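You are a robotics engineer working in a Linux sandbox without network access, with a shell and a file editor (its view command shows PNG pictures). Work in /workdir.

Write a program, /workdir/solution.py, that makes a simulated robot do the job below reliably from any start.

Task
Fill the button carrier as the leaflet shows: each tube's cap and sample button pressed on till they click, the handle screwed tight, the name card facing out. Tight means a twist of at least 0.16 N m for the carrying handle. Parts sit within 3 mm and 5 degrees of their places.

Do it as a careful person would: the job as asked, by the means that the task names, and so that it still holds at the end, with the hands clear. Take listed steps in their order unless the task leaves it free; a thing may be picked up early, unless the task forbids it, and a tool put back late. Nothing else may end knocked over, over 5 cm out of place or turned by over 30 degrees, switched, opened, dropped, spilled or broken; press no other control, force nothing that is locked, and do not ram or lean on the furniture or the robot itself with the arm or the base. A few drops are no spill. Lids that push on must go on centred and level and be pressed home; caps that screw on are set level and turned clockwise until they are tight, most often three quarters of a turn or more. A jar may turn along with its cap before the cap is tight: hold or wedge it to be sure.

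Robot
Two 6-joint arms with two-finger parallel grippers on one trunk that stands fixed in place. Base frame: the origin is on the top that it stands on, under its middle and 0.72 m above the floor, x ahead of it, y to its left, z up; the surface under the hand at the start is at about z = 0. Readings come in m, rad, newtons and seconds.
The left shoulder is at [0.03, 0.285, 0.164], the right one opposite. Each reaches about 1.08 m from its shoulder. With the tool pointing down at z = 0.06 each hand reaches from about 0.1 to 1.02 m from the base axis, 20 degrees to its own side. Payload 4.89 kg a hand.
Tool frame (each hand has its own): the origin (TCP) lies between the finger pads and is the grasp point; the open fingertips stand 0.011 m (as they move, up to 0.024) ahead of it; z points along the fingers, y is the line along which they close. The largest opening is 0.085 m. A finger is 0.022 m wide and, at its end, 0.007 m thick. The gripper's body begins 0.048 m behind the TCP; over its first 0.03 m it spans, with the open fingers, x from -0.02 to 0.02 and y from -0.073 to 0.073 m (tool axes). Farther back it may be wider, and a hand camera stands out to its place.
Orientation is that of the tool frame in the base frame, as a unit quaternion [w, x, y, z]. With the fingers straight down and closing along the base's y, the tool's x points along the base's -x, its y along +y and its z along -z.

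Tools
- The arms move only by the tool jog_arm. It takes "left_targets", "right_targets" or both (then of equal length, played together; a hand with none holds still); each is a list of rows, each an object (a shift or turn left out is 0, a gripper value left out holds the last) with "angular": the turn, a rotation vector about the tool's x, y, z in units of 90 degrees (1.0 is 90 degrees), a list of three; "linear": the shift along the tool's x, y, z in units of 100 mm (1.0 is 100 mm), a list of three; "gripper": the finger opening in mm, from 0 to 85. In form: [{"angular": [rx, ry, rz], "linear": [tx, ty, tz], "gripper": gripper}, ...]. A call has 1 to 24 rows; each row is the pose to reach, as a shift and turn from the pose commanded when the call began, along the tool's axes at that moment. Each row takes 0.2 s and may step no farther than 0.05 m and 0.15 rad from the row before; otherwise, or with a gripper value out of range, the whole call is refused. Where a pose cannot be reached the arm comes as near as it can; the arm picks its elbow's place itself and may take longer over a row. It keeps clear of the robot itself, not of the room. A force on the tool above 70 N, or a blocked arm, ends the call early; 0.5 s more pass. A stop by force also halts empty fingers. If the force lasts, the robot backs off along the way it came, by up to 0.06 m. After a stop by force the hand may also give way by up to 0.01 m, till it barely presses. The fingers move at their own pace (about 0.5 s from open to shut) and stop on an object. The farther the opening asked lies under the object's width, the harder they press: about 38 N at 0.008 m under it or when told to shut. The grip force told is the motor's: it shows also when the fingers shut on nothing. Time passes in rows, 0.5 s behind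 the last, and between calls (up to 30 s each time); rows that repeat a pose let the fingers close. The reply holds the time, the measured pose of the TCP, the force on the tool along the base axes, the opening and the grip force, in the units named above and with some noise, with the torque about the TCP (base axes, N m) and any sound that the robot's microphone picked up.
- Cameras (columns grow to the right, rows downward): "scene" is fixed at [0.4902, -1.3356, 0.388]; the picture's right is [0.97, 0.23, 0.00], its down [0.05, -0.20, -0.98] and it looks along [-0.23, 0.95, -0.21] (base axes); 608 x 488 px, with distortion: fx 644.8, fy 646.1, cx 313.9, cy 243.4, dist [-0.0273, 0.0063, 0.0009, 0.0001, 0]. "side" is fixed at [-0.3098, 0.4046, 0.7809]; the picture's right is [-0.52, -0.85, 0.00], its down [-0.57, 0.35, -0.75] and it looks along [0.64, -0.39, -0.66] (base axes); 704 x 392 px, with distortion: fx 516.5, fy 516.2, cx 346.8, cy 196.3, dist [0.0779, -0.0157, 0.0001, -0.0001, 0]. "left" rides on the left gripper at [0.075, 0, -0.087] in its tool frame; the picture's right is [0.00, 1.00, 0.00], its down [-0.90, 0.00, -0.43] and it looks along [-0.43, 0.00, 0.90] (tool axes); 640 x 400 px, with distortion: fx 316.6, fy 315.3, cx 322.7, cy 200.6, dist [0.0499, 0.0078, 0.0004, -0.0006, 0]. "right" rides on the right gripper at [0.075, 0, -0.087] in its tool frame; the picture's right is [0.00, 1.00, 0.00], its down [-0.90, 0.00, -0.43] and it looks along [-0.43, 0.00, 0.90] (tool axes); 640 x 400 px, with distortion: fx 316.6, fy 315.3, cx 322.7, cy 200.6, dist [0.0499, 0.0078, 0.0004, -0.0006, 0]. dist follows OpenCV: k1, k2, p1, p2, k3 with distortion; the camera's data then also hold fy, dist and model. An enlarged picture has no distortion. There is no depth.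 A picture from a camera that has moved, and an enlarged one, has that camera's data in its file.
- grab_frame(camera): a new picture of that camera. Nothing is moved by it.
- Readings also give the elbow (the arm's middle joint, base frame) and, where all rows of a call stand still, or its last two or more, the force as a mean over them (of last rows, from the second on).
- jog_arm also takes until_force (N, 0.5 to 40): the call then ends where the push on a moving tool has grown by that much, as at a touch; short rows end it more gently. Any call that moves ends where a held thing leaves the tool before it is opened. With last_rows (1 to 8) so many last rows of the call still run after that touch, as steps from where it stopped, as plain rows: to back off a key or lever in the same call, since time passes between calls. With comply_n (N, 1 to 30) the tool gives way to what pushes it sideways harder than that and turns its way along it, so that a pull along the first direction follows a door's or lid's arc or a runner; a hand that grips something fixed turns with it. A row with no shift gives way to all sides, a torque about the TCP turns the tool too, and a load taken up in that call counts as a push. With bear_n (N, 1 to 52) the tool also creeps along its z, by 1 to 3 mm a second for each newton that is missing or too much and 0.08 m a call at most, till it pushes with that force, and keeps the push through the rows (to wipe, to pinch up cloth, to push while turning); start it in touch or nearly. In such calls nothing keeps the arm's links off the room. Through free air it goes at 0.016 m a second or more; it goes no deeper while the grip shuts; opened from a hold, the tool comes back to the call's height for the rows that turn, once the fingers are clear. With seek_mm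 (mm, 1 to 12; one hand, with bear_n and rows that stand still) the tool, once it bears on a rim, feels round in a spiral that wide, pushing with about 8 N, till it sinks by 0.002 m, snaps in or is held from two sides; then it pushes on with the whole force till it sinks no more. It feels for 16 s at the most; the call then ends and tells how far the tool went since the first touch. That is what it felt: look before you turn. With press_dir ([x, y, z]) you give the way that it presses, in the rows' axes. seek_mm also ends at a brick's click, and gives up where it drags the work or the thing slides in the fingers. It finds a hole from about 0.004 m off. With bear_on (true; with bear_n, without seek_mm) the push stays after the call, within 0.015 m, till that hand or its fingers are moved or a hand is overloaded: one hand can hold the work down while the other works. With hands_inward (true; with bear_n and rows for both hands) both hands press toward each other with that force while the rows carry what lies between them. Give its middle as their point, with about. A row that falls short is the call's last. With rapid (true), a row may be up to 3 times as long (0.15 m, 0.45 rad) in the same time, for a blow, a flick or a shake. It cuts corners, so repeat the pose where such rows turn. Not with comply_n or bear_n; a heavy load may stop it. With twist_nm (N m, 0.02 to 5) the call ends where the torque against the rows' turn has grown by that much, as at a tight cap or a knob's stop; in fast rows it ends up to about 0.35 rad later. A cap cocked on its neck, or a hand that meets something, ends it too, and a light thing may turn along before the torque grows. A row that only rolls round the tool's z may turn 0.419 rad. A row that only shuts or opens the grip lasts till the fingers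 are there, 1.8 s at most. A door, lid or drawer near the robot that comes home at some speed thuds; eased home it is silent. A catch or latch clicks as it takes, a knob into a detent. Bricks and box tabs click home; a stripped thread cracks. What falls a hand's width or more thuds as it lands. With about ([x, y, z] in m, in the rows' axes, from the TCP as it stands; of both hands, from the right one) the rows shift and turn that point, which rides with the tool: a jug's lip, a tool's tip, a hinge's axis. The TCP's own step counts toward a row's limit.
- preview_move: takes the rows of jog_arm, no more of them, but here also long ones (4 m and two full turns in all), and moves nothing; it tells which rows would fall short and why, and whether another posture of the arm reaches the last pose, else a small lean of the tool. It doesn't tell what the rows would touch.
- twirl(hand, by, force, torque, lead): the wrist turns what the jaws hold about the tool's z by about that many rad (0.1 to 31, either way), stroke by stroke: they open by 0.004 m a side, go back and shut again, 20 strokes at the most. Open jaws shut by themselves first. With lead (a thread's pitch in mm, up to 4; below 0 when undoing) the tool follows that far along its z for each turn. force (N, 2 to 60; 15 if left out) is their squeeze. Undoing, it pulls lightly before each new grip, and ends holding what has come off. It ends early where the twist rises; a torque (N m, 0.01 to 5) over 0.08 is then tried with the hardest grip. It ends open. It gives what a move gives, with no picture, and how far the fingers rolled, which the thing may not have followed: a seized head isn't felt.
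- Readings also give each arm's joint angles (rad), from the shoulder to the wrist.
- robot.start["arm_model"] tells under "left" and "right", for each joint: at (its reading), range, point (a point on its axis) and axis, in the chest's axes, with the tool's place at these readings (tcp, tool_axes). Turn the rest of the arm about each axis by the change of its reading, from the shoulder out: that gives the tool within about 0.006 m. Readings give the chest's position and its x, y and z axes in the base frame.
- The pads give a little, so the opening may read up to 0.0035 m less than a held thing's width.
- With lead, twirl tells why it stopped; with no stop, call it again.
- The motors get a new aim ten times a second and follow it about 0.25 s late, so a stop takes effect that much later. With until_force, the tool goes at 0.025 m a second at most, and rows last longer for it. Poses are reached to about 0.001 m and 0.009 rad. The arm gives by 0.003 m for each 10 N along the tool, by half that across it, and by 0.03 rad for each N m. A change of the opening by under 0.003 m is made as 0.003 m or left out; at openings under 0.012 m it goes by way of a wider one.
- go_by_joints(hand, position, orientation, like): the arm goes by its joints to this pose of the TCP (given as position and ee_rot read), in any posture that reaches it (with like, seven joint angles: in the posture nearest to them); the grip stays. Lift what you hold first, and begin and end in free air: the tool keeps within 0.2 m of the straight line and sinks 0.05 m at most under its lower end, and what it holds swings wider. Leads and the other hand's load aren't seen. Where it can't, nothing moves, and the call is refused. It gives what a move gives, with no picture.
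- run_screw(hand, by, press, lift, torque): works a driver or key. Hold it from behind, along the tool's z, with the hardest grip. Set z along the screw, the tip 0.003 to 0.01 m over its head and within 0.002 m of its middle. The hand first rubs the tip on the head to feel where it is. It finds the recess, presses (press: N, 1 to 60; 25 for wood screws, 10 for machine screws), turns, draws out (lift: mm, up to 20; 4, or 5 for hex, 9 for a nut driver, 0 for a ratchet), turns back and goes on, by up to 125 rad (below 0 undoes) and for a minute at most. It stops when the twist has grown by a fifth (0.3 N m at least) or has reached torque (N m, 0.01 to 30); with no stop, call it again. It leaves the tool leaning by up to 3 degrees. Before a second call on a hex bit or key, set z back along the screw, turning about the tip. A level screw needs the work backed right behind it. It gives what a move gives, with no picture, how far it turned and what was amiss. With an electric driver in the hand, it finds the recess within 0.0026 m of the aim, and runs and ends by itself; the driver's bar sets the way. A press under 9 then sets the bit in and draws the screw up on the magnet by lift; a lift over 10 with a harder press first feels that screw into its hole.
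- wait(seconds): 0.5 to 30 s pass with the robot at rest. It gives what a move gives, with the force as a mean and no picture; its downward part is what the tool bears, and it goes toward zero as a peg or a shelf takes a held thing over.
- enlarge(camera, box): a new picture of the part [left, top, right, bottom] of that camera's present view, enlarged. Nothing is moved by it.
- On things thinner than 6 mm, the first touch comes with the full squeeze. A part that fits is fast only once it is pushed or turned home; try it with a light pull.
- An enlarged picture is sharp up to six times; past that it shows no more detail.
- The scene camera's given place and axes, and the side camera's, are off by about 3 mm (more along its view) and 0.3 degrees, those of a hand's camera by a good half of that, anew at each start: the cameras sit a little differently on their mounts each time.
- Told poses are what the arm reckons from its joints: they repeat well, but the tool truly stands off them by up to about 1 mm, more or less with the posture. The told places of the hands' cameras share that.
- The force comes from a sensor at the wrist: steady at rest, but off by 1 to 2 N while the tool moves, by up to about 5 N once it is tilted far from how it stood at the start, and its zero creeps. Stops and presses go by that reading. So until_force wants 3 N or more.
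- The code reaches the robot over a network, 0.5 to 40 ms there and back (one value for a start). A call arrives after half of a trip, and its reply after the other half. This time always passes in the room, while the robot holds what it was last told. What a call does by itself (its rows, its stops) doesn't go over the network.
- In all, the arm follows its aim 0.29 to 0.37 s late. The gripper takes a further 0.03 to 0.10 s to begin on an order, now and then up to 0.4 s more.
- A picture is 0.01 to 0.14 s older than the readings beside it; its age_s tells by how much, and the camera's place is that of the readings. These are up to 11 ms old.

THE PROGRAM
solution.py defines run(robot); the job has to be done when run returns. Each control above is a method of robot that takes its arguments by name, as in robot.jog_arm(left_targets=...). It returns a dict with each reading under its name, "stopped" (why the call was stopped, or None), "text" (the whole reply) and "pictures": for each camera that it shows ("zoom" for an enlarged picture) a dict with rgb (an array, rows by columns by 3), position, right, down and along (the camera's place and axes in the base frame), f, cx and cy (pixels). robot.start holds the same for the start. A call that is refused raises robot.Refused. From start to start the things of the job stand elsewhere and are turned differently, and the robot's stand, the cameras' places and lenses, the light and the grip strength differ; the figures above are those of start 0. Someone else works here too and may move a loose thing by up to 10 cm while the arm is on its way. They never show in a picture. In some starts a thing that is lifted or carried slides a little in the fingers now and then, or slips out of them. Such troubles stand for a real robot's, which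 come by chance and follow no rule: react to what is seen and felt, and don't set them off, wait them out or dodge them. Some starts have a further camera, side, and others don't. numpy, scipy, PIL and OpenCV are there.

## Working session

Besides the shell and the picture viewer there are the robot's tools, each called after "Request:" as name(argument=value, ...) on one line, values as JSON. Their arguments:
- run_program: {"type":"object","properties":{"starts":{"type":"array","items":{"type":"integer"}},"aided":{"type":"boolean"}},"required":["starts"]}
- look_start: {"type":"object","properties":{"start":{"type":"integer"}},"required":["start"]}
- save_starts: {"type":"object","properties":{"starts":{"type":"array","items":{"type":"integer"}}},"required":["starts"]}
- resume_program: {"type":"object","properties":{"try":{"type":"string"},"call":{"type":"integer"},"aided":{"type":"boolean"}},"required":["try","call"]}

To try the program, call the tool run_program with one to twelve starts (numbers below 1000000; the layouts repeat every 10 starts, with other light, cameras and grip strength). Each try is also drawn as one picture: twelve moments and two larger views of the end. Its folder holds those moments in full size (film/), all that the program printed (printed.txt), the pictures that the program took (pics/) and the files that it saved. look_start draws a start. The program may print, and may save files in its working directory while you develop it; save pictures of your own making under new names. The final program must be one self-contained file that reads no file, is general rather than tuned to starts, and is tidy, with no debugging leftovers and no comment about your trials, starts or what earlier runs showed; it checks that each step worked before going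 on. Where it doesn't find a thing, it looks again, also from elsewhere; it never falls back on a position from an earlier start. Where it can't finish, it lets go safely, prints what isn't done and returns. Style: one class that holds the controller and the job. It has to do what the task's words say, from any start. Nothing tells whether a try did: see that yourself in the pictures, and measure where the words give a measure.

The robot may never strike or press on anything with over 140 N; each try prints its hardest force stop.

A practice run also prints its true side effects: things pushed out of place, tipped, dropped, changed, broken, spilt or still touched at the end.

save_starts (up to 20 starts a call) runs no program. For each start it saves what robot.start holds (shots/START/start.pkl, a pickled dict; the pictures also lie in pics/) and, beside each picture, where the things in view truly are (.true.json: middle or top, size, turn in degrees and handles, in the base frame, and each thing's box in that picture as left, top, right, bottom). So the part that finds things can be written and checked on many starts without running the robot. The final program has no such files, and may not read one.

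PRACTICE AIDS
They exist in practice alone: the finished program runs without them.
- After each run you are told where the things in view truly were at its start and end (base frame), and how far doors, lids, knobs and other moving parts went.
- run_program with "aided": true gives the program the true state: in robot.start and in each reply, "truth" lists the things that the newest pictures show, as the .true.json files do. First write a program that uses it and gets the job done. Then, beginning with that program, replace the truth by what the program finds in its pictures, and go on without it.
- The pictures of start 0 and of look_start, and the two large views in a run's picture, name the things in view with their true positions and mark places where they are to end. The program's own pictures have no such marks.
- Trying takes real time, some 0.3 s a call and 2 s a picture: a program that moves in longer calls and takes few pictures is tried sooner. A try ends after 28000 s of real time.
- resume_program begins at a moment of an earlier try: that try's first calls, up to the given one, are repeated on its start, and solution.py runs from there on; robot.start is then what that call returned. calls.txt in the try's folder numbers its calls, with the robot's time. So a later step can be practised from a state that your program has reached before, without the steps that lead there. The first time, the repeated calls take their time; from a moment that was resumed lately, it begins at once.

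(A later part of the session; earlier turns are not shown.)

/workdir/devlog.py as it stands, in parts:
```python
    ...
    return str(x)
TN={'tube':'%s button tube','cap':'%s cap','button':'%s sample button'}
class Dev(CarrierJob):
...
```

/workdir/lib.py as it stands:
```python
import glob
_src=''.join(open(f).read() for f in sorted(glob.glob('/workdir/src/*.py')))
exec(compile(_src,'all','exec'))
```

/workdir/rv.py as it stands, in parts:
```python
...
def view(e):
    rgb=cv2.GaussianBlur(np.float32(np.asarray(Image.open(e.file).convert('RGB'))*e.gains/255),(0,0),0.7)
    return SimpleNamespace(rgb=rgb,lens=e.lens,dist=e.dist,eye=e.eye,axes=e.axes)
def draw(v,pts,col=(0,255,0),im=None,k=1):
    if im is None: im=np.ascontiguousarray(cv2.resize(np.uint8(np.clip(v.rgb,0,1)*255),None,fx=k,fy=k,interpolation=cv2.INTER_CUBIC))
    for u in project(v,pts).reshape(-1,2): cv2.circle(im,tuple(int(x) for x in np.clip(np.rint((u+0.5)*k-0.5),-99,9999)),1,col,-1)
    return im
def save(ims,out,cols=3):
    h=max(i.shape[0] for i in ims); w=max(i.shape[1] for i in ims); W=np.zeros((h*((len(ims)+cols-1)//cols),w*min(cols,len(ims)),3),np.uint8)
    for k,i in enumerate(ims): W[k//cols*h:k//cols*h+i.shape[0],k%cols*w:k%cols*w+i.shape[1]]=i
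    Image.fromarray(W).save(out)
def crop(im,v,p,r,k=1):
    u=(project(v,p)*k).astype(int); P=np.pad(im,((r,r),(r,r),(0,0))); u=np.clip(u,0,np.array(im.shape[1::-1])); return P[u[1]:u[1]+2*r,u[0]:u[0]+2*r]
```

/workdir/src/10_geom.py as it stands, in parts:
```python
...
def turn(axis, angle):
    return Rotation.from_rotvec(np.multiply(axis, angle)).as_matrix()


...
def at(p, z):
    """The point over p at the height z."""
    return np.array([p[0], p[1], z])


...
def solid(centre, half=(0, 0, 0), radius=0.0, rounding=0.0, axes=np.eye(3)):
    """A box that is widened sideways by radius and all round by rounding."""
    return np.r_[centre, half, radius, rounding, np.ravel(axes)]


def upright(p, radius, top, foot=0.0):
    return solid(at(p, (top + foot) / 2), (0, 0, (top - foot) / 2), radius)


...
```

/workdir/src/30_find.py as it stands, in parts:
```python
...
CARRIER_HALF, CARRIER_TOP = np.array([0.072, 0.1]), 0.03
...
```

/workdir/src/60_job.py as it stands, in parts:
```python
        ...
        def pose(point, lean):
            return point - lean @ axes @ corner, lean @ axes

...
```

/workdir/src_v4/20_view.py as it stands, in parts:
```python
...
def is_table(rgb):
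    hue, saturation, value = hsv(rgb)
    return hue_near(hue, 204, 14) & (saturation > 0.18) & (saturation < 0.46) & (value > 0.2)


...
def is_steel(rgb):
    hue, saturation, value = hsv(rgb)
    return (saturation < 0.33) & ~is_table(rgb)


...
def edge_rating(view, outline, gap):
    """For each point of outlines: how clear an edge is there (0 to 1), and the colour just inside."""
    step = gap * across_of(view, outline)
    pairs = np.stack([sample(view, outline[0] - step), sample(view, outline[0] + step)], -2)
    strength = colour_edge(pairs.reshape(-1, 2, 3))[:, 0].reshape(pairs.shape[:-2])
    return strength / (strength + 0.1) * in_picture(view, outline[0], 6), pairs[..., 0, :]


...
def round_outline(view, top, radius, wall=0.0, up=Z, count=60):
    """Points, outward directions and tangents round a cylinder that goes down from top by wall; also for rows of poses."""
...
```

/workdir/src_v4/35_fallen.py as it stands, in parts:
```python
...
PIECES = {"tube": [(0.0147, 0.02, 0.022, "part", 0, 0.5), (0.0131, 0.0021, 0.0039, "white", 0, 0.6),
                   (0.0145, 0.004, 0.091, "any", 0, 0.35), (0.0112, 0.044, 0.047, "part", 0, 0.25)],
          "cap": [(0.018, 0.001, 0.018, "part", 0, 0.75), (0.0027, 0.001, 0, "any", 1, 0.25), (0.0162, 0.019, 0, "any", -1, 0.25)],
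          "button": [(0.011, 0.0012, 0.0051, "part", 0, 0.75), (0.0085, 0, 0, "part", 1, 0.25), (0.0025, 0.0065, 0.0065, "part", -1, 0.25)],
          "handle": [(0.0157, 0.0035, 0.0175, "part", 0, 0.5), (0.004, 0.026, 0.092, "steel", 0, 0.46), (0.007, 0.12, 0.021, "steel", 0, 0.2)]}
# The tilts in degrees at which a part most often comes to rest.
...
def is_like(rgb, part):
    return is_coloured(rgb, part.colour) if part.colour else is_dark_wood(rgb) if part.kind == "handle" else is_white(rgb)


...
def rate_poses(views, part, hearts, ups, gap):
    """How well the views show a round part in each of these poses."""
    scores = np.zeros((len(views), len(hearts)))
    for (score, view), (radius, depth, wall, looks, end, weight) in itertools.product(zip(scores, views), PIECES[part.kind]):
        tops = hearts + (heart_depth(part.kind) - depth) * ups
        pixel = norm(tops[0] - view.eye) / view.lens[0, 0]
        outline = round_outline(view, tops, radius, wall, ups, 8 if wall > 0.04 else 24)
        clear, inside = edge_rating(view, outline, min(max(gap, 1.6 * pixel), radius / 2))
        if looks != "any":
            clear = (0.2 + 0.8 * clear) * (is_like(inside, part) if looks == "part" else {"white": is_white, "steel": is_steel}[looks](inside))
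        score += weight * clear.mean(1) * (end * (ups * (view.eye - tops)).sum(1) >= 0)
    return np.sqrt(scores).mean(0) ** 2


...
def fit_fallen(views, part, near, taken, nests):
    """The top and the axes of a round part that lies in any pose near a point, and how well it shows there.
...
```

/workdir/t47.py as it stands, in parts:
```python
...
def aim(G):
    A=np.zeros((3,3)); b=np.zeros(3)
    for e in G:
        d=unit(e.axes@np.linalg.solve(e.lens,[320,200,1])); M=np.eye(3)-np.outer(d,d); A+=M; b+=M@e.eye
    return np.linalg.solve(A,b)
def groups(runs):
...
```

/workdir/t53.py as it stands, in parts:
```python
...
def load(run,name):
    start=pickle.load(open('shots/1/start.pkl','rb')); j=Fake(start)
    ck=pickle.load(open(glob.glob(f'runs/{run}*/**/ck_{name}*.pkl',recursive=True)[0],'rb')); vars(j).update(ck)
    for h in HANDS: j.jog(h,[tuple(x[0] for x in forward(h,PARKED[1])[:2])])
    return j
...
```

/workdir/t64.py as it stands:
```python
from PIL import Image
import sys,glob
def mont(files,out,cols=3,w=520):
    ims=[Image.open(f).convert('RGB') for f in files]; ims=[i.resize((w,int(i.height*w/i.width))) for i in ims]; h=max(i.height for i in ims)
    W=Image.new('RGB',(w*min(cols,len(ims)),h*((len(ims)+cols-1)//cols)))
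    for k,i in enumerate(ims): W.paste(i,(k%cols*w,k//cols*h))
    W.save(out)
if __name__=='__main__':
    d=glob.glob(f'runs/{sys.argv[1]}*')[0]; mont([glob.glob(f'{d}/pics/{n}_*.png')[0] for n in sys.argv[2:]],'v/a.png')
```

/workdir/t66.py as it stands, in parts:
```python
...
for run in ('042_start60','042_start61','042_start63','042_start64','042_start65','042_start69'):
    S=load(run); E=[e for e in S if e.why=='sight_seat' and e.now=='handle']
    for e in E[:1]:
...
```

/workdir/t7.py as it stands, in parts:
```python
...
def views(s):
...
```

View /workdir/v/a.png

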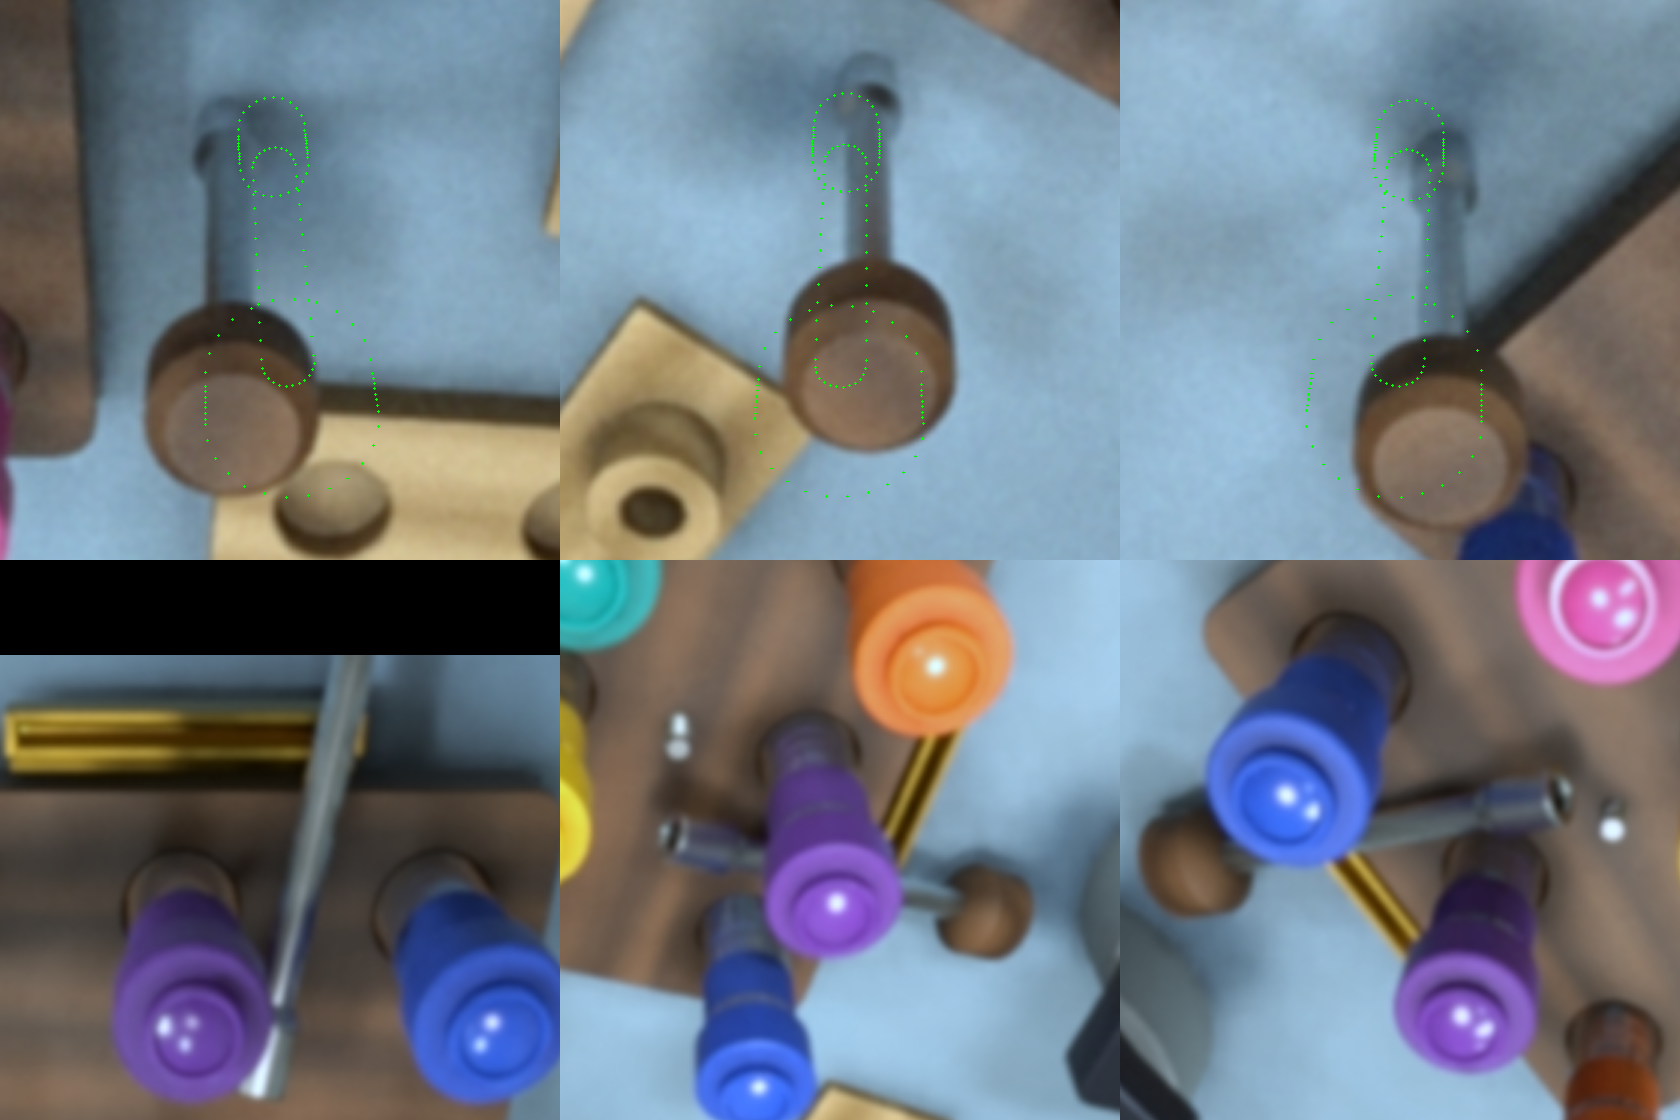

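```bash
cd /workdir; cp -r src src_v5; cat > t69.py <<'E'
from t47 import *
import pickle,os
def cases():
    if os.path.exists('hcases.pkl'): return pickle.load(open('hcases.pkl','rb'))
    out=[]
    for run,G in groups(['029_start30','029_start31','030_start30','030_start31','042_start60','042_start67']):
        if G[0].now=='handle': out.append((run,G))
    pickle.dump(out,open('hcases.pkl','wb')); return out
def taken_of(G):
    e=G[0]; return [s for n,ss in e.things.items() if n.split()[-1] in('tube','cap','button','card') for s in ss]+e.things['carrier']+[upright(e.carrier,0.09,0.08)]
if __name__=='__main__':
    C=cases(); ims=[]
    idx=[int(a) for a in sys.argv[1:]] or range(len(C))
    for i in idx:
        run,G=C[i]; V=[view(e) for e in G]; a=aim(G); part=SimpleNamespace(kind='handle',colour=None)
        if not sys.argv[1:]: print(i,run,G[0].n,a*1e3); continue
        t0=time.time(); top,ax,sc=fit_fallen(V,part,a,taken_of(G),[at(G[0].carrier,0.175)])
        print(i,run,G[0].n,'%.2f'%sc,top*1e3,'tilt %.0f'%np.degrees(np.arccos(ax[2,2])),'%.0fs'%(time.time()-t0),flush=True)
        v=V[1]; pts=np.vstack([round_outline(v,top-d*ax[:,2],r,w,ax[:,2],16)[0] for r,d,w,*_ in PIECES['handle']])
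        ims.append(cv2.resize(draw(v,pts),(400,250),interpolation=cv2.INTER_AREA))
    if ims: save(ims,'v/a.png',4)
E
python3 t69.py
```

```text
0 029_start30 1368 [248.7 -35.1 113.1]
1 029_start30 1394 [424.9  51.9 114. ]
2 029_start30 1409 [174.9  37.9 119. ]
3 029_start30 1420 [ 291.9 -355.8  118.8]
4 029_start31 946 [109.2 159.9 115.2]
5 029_start31 958 [222.7 188.2 114.8]
6 029_start31 979 [217.2 180.1 115.8]
7 029_start31 991 [ 178.7 -116.2  114.5]
8 029_start31 1003 [244.6 200.9 115.2]
9 029_start31 1013 [ 146.8 -122.8  122.9]
10 029_start31 1027 [224.7 164.8 114.9]
11 029_start31 1036 [-177.3   12.7   60.1]
12 029_start31 1046 [ 166.4 -108.9  106.3]
13 030_start30 531 [213.3 -21.2  53.3]
14 030_start30 538 [210.6 -20.8 163.3]
15 030_start30 550 [215.1 -25.4  60. ]
16 030_start30 560 [208.6 -26.2 173.2]
17 030_start31 752 [213.3 -12.6  56.6]
18 030_start31 759 [207.4  10.3 172.8]
19 042_start60 478 [210.  -20.5  51. ]
20 042_start60 484 [202.6 -29.7 165.8]
21 042_start60 513 [210.3 -22.2  64.7]
22 042_start60 523 [218.  -40.7 125.6]
23 042_start60 536 [226.2   1.6  67.6]
24 042_start60 544 [201.8 -46.2 130.1]
25 042_start60 558 [220.5  -3.5  66.9]
26 042_start60 567 [211.2   3.1 104.6]
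27 042_start60 580 [228.6   9.9  66.2]
28 042_start60 588 [209.2   9.4 130.1]
29 042_start60 601 [223.1  -1.2  65.2]
30 042_start60 611 [218.    5.2 104.2]
31 042_start60 621 [228.8   8.6  68. ]
32 042_start60 629 [210.5   7.7 123. ]
33 042_start60 641 [224.9   0.6  65. ]
34 042_start60 651 [219.1   5.9 103.3]
35 042_start60 664 [228.2   9.2  71.1]
36 042_start60 672 [201.8 -42.8 123.5]
37 042_start60 685 [209.4 -55.5  63.8]
38 042_start60 695 [217.7  -1.9 103.2]
39 042_start60 708 [222.5   4.8  66. ]
40 042_start60 718 [219.3   8.3 102.8]
41 042_start60 736 [228.6   0.2  67. ]
42 042_start60 746 [218.6   8.3 104.9]
43 042_start60 758 [226.8   2.8  67.1]
44 042_start60 766 [183.2 -62.6 108.1]
45 042_start60 778 [216.1  -3.7  65.7]
46 042_start60 788 [227.5   6.6 108.8]
47 042_start60 801 [228.5   9.5  72. ]
48 042_start60 809 [202.5 -41.7 125. ]
49 042_start60 822 [226.    4.3  66.3]
50 042_start60 832 [220.8   9.5 101.1]
51 042_start67 420 [210.7  96.2  66.8]
52 042_start67 430 [210.6 156.2 144. ]
53 042_start67 444 [209.7 169.6  63.8]
54 042_start67 454 [209.1 157.1 142.6]
55 042_start67 552 [188.9 139.6  -1.5]
56 042_start67 571 [226.4  72.9  63.7]
57 042_start67 581 [182.9 -13.  112. ]
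58 042_start67 594 [202.7  55.7  63.6]
59 042_start67 604 [209.4  58.5 107. ]
60 042_start67 614 [218.7  71.5  64.8]
61 042_start67 624 [216.9  -2.6 110. ]
62 042_start67 637 [210.1  57.7  64. ]
63 042_start67 647 [208.4  14.3 113.4]
64 042_start67 660 [199.3  25.3  66.6]
65 042_start67 670 [213.   30.9 137.2]
66 042_start67 679 [206.5  31.7  64.3]
67 042_start67 689 [205.3  15.1 112.4]
68 042_start67 701 [222.7  66.5  66.5]
69 042_start67 711 [217.4  64.7 104.1]
70 042_start67 724 [185.  -16.6  65.9]
71 042_start67 734 [210.    9.3 111.8]
72 042_start67 746 [201.4  25.6  66.9]
73 042_start67 755 [223.1  24.2 107.8]
74 042_start67 768 [205.1  20.1  65.1]
75 042_start67 777 [223.   38.2 130.1]
```

```bash
cd /workdir; python3 - <<'E'
import re
p='src/35_fallen.py'; s=open(p).read()
s=s.replace('''"handle": [(0.0157, 0.0035, 0.0175, "part", 0, 0.5), (0.004, 0.026, 0.092, "steel", 0, 0.46), (0.007, 0.12, 0.021, "steel", 0, 0.2)]}''',
'''"handle": [(0.0157, 0.0035, 0.0175, "part", 0, 0.5), (0.005, 0.026, 0.094, "steel", 0, 0.5), (0.008, 0.121, 0.02, "steel", 0, 0.15)]}''')
s=s.replace('''        outline = round_outline(view, tops, radius, wall, ups, 8 if wall > 0.04 else 24)
        clear, inside = edge_rating(view, outline, min(max(gap, 1.6 * pixel), radius / 2))
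        if looks != "any":
            clear = (0.2 + 0.8 * clear) * (is_like(inside, part) if looks == "part" else {"white": is_white, "steel": is_steel}[looks](inside))
''','''        count = 8 if wall > 0.04 else 24
        outline = round_outline(view, tops, radius, wall, ups, count)
        clear, inside = edge_rating(view, outline, min(max(gap, 1.6 * pixel), radius / 2))
        if looks != "any":
            base = 0.2 if part.colour else 0.0
            clear = (base + (1 - base) * clear) * (is_like(inside, part) if looks == "part" else {"white": is_white, "steel": is_steel}[looks](inside))
        if part.kind == "handle":
            # The handle looks much like the carrier, so an edge counts only along with the one opposite.
            opposite = np.concatenate([np.roll(each, each.shape[1] // 2, 1) for each in np.split(clear, [count], 1)], 1)
            clear = np.sqrt(clear * opposite)
''')
open(p,'w').write(s)
p='src/20_view.py'; s=open(p).read()
s=s.replace('''    return (saturation < 0.33) & ~is_table(rgb)''','''    return saturation < 0.48''')
open(p,'w').write(s)
E
(python3 t69.py 0 4 5 13 14 17 18 19 ; cp v/a.png v/b.png) & python3 - <<'E'
import subprocess
E
wait; python3 t69.py 20 21 23 51 52 53 56 58; python3 -c "
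from t64 import mont
mont(['v/b.png','v/a.png'],'v/a.png',1,1600)"
```

```text
20 042_start60 484 0.52 [203.1 -36.3 171. ] tilt 0 4s
21 042_start60 513 0.24 [225.5   0.2 106.2] tilt 29 4s
23 042_start60 536 0.23 [219.2   6.3 104.1] tilt 20 4s
51 042_start67 420 0.42 [209.5 158.7 141.2] tilt 0 4s
52 042_start67 430 0.51 [209.5 158.3 141.6] tilt 0 4s
53 042_start67 444 0.43 [209.7 158.5 140.7] tilt 0 4s
56 042_start67 571 0.27 [230.4  64.   95.6] tilt 55 4s
58 042_start67 594 0.26 [217.9  72.8  94.8] tilt 60 4sTraceback (most recent call last):
  File "/workdir/t69.py", line 17, in <module>
    t0=time.time(); top,ax,sc=fit_fallen(V,part,a,taken_of(G),[at(G[0].carrier,0.175)])
                                                  ~~~~~~~~^^^
  File "/workdir/t69.py", line 10, in taken_of
    e=G[0]; return [s for n,ss in e.things.items() if n.split()[-1] in('tube','cap','button','card') for s in ss]+e.things['carrier']+[upright(e.carrier,0.09,0.08)]
                                  ^^^^^^^^
AttributeError: 'types.SimpleNamespace' object has no attribute 'things'
```

View /workdir/v/a.png

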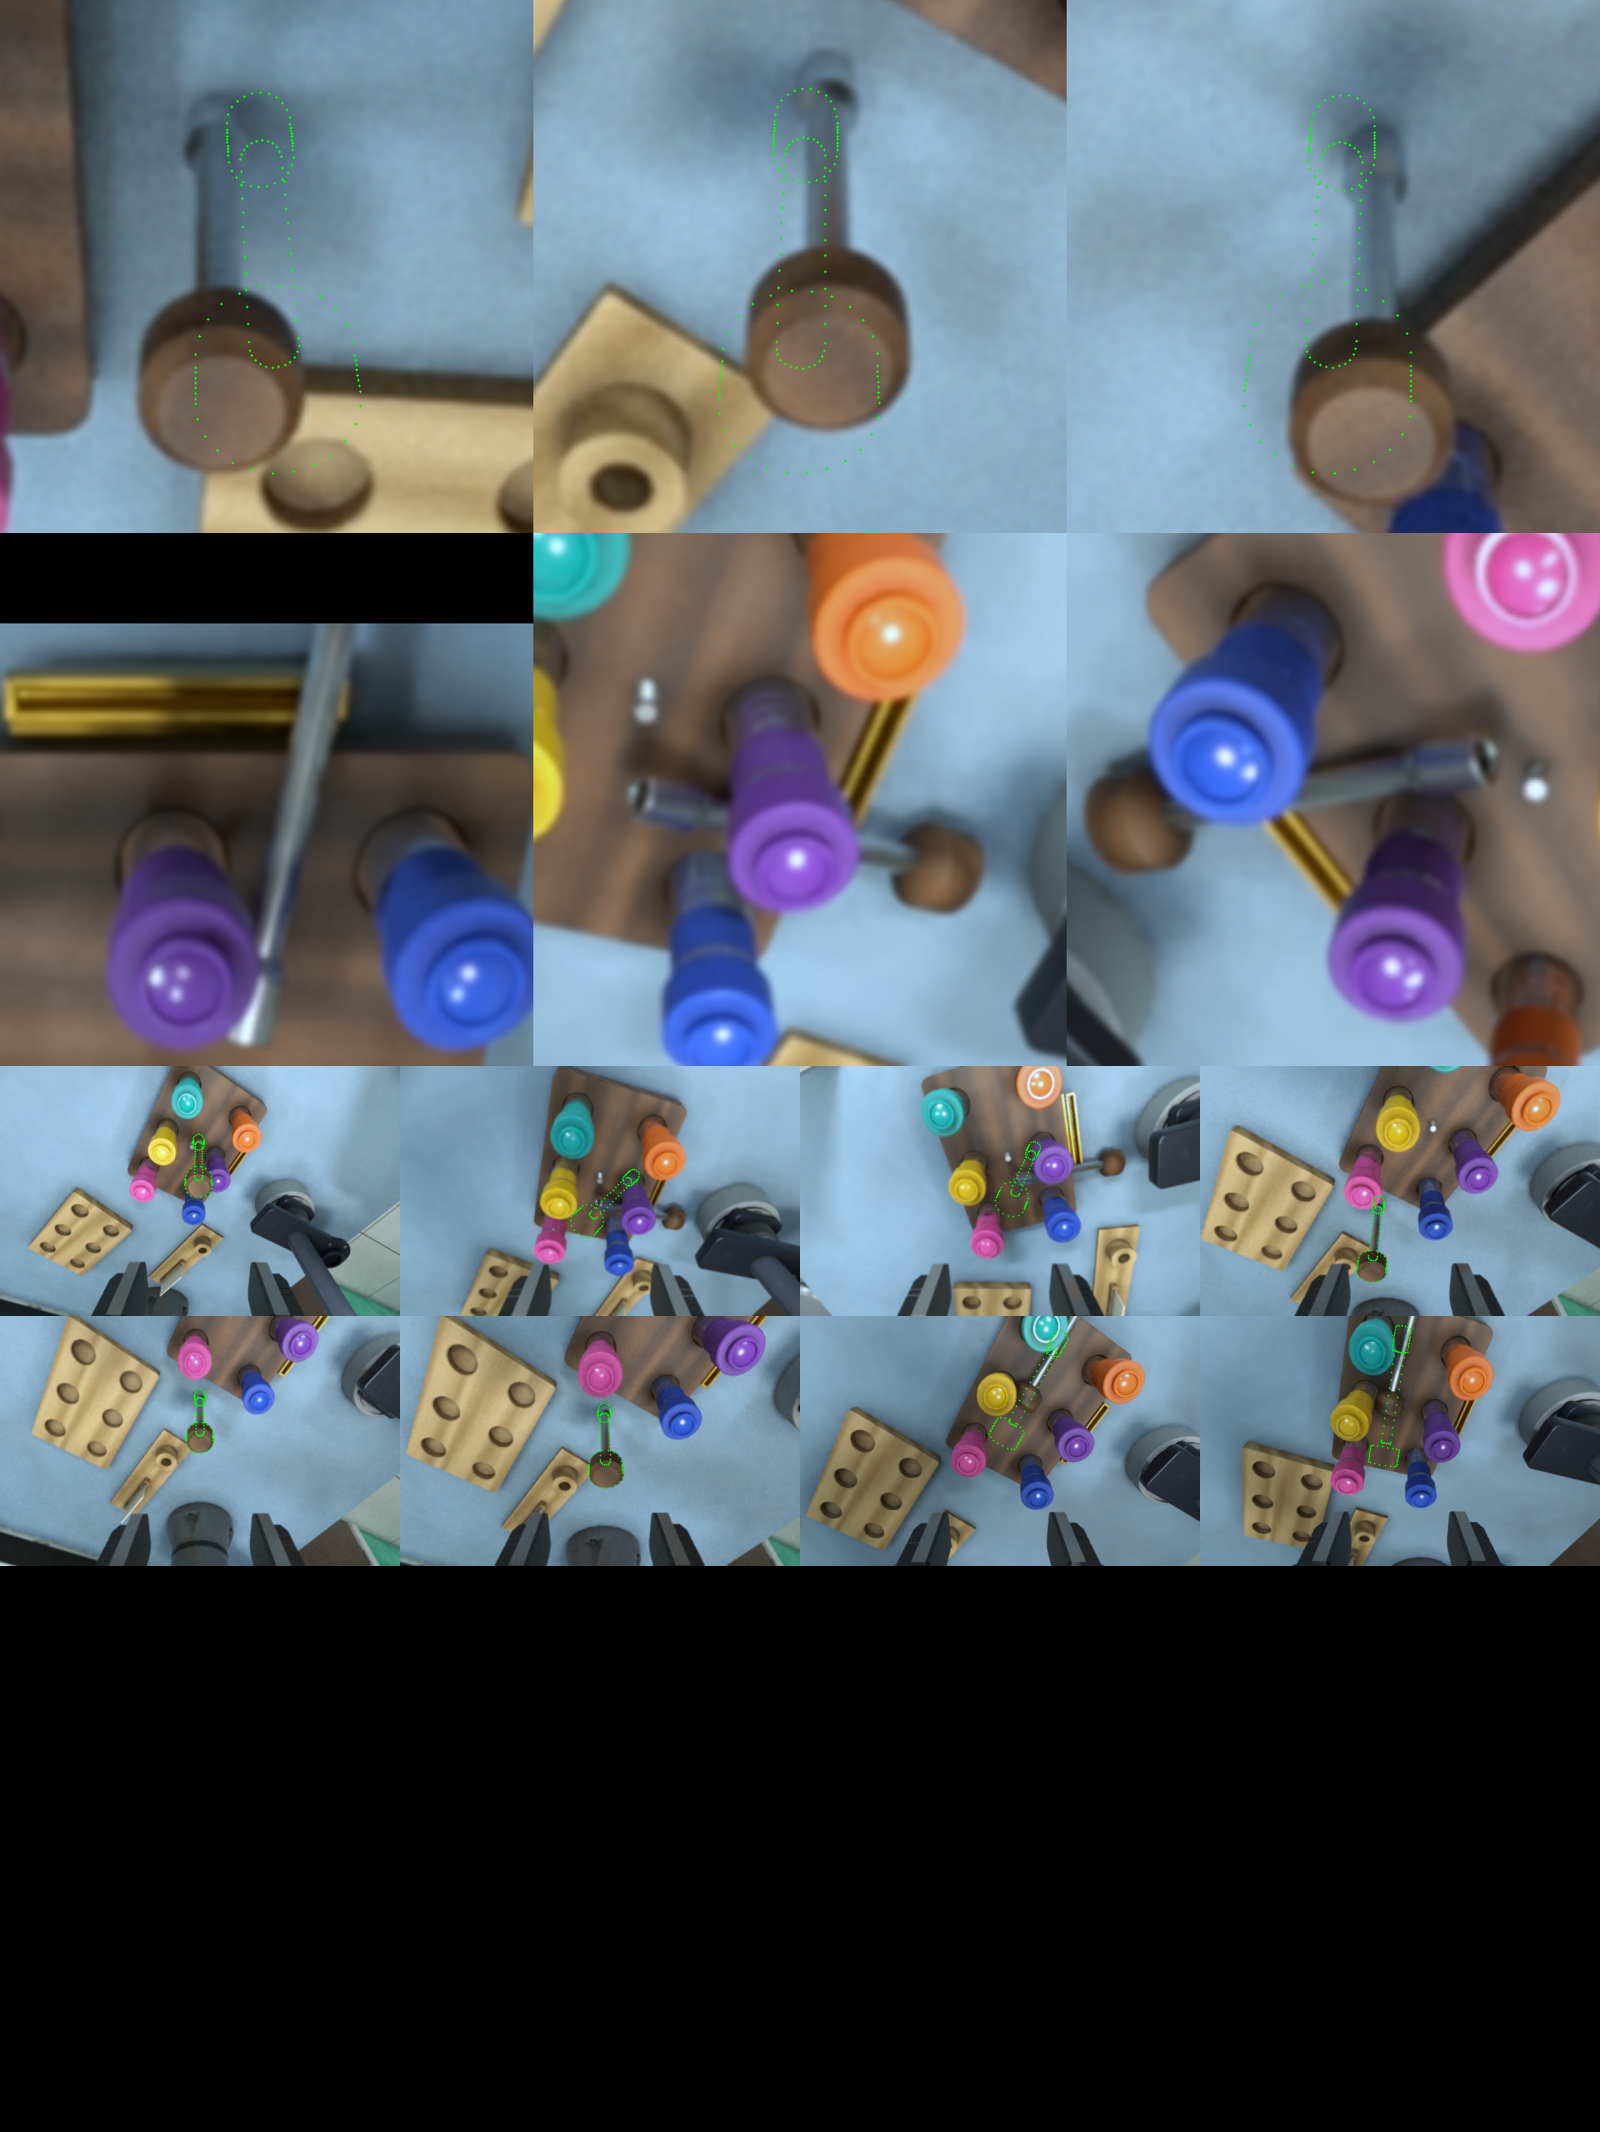

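```bash
cd /workdir; sed -i 's/"handle": \[(0.0157, 0.0035, 0.0175, "part", 0, 0.5), (0.005, 0.026, 0.094, "steel", 0, 0.5), (0.008, 0.121, 0.02, "steel", 0, 0.15)\]/"handle": [(0.0157, 0.0035, 0.0175, "part", 0, 0.6), (0.005, 0.026, 0.094, "steel", 0, 0.6), (0.008, 0.121, 0.02, "steel", 0, 0.2)]/' src/35_fallen.py
python3 - <<'E'
s=open('t69.py').read()
s=s.replace("e=G[0]; return [","e=G[0]\n    if not hasattr(e,'things'): return [solid(at(e.carrier,0.015),np.r_[CARRIER_HALF,0.015],axes=turn(Z,e.carrier[2])),upright(e.carrier,0.09,0.08)]\n    return [")
s=s.replace("a=aim(G);","a=aim(G) if not 21<=i<=50 else np.array([0.09,0,0.03]);")
open('t69.py','w').write(s)
E
python3 t69.py 0 1 2 4 5 6 13 14 17 18 19 21 23 25 26 27
```

```text
0 029_start30 1368 0.42 [250.2 -34.8 177.7] tilt 0 4s
1 029_start30 1394 0.21 [362.   28.2 113. ] tilt 110 4s
2 029_start30 1409 0.31 [210.9  28.9  97.8] tilt 47 4s
4 029_start31 946 0.23 [108.6  89.4 149.9] tilt 86 4s
5 029_start31 958 0.48 [243.7 198.1  32.8] tilt 86 4s
6 029_start31 979 0.47 [243.6 197.9  34.2] tilt 86 4s
13 030_start30 531 0.51 [209.6 -24.8 176.3] tilt 0 4s
14 030_start30 538 0.61 [209.1 -25.1 176.3] tilt 0 4s
17 030_start31 752 0.47 [207.1  11.6 172.4] tilt 0 4s
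18 030_start31 759 0.65 [207.9  11.2 171.1] tilt 0 4s
19 042_start60 478 0.56 [202.2 -35.9 172. ] tilt 0 4s
21 042_start60 513 0.32 [75.8 23.7 13.4] tilt 109 4s
23 042_start60 536 0.38 [75.6 24.2 12.6] tilt 107 4s
25 042_start60 558 0.35 [74.8 24.  12.4] tilt 106 4s
26 042_start60 567 0.36 [74.4 24.1 12.9] tilt 109 4s
27 042_start60 580 0.37 [75.  23.5 13.1] tilt 109 4s
```

View /workdir/v/a.png

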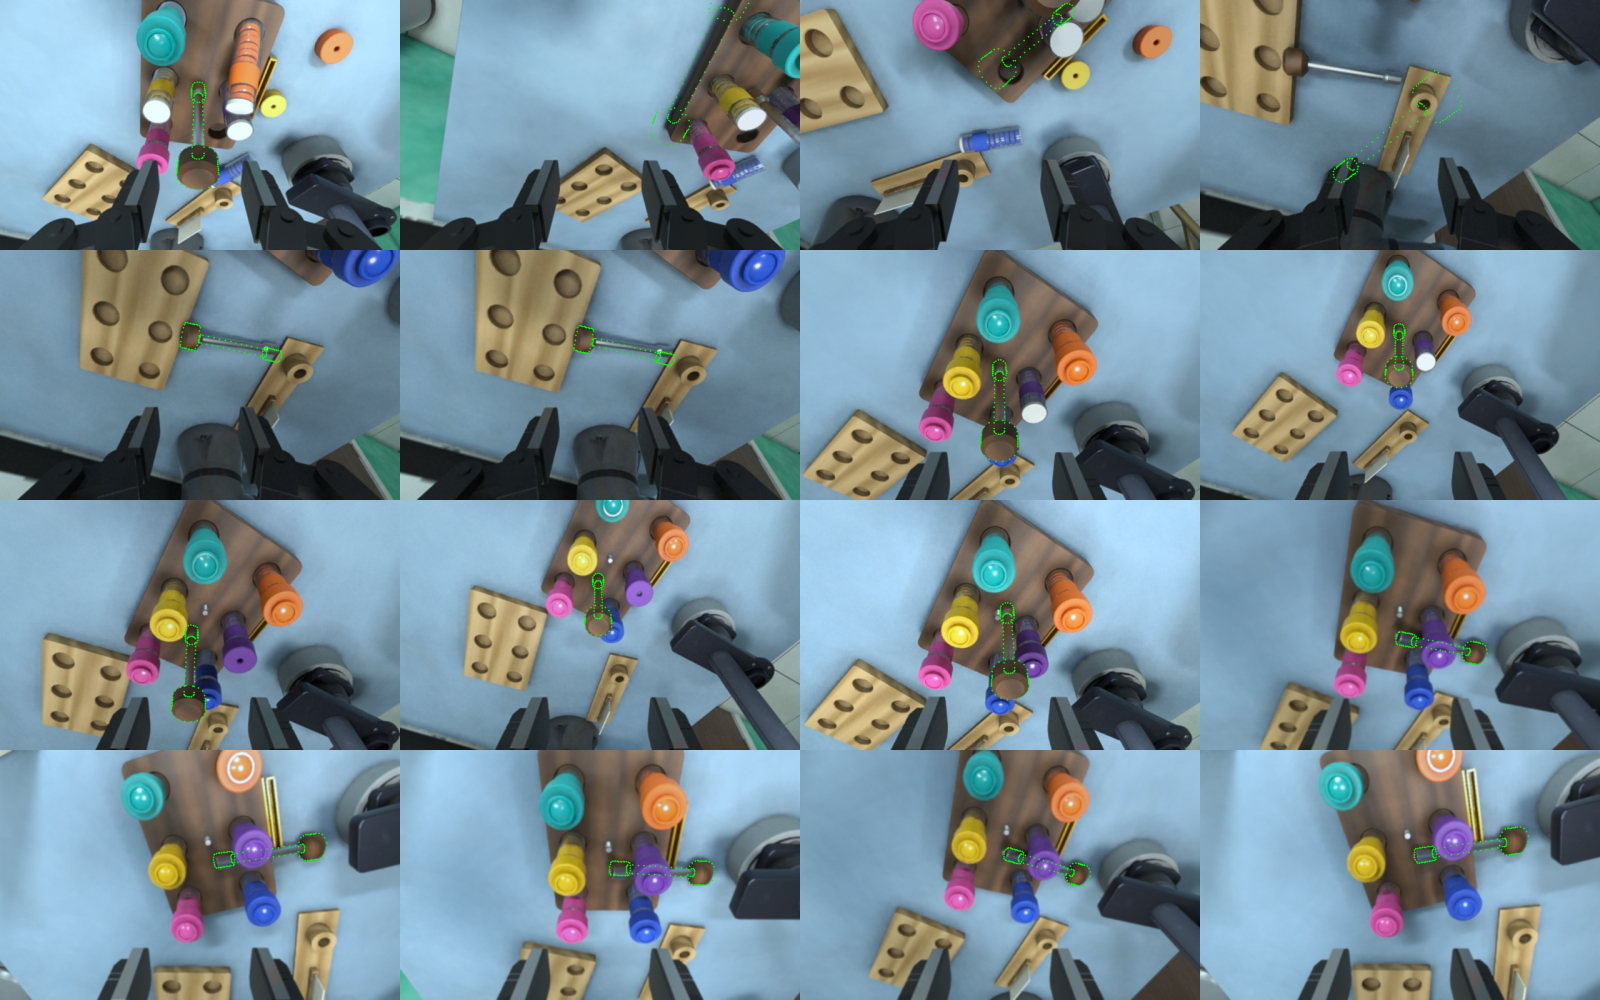

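```bash
cd /workdir; cat > t70.py <<'E'
from rv import *
import pickle,os,sys,time
def cases():
    if os.path.exists('holdcases.pkl'): return pickle.load(open('holdcases.pkl','rb'))
    out=[]
    for d in sorted(glob.glob('runs/0[234]*/views.pkl')):
        run=d.split('/')[1]
        if run<'029': continue
        try: S=load(run)
        except Exception as x: print(run,x); continue
        for e in S:
            if e.why=='sight_seat' and e.held and e.held[0].split()[-1] in('tube','handle'): e.run=run; out.append(e)
    pickle.dump(out,open('holdcases.pkl','wb')); return out
def truth(e):
    name,top,ax=e.held
    t=e.truth.get(name.replace(' tube',' button tube')) if 'tube' in name else None
    if not t: return None
    return (np.array(t['centre'])-(top-0.0475*ax[:,2])),t['tilt']
if __name__=='__main__':
    C=cases(); print(len(C))
    odd=[]
    for i,e in enumerate(C):
        t=truth(e)
        if t and (norm(t[0])>0.0035 or t[1]>2): print(i,e.run,e.held[0],t[0]*1e3,t[1],'tooltilt %.0f'%np.degrees(np.arccos(-e.pose[1][2,2]))); odd.append(e)
    print([(i,e.run[-2:],round(np.degrees(np.arccos(-e.pose[1][2,2])))) for i,e in enumerate(C) if e.held[0]=='handle'])
    ims=[]
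    for e in odd[:15]:
        v=view(e); name,top,ax=e.held
        im=draw(v,round_outline(v,top,0.0145,0.095,ax[:,2],24)[0],k=2); ims.append(crop(im,v,top-0.025*ax[:,2],160,2))
    save(ims,'v/a.png',5)
E
python3 t70.py
```

```text
171
3 029_start30 blue tube [-2.7  1.3  1.7] 4 tooltilt 46
4 029_start30 blue tube [-2.8  0.3  1.4] 4 tooltilt 46
5 029_start30 blue tube [-3.9 -1.2  1.9] 6 tooltilt 46
6 029_start30 blue tube [-4.5 -1.2  1.9] 8 tooltilt 46
7 029_start30 blue tube [-2.6 -0.7  1.5] 5 tooltilt 0
8 029_start30 blue tube [-2.6 -1.1  1.3] 6 tooltilt 1
9 029_start30 blue tube [ 0.8 -5.4  9.2] 15 tooltilt 0
11 029_start30 orange tube [0.4 3.  2. ] 7 tooltilt 55
12 029_start30 orange tube [ 1.5 -5.5  8.6] 15 tooltilt 0
13 029_start31 pink tube [ 0.8 -2.  -2.6] 18 tooltilt 35
14 029_start31 pink tube [-0.7 -1.4  4.7] 7 tooltilt 55
16 029_start31 teal tube [ 1.3 -2.3  4.3] 8 tooltilt 0
17 029_start31 teal tube [ 1.8  0.8 19.3] 24 tooltilt 0
106 042_start60 yellow tube [ -0.9   0.3 -14.5] 0 tooltilt 0
115 042_start61 teal tube [-7.4  3.4 -9.5] 0 tooltilt 0
122 042_start62 yellow tube [-3.  14.4 -9.7] 1 tooltilt 0
155 042_start66 orange tube [ 0.5 -0.4 -3.8] 0 tooltilt 0
159 042_start67 teal tube [  0.4   0.1 -13.2] 1 tooltilt 0
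[(27, '30', 0), (34, '31', 0), (41, '50', 0), (48, '51', 0), (55, '52', 1), (62, '53', 0), (69, '54', 12), (76, '55', 0), (83, '56', 0), (90, '57', 0), (97, '58', 0), (104, '59', 0), (111, '60', 0), (112, '60', 0), (120, '61', 1), (128, '62', 0), (135, '63', 0), (142, '64', 12), (149, '65', 0), (156, '66', 1), (163, '67', 36), (170, '69', 0)]
```

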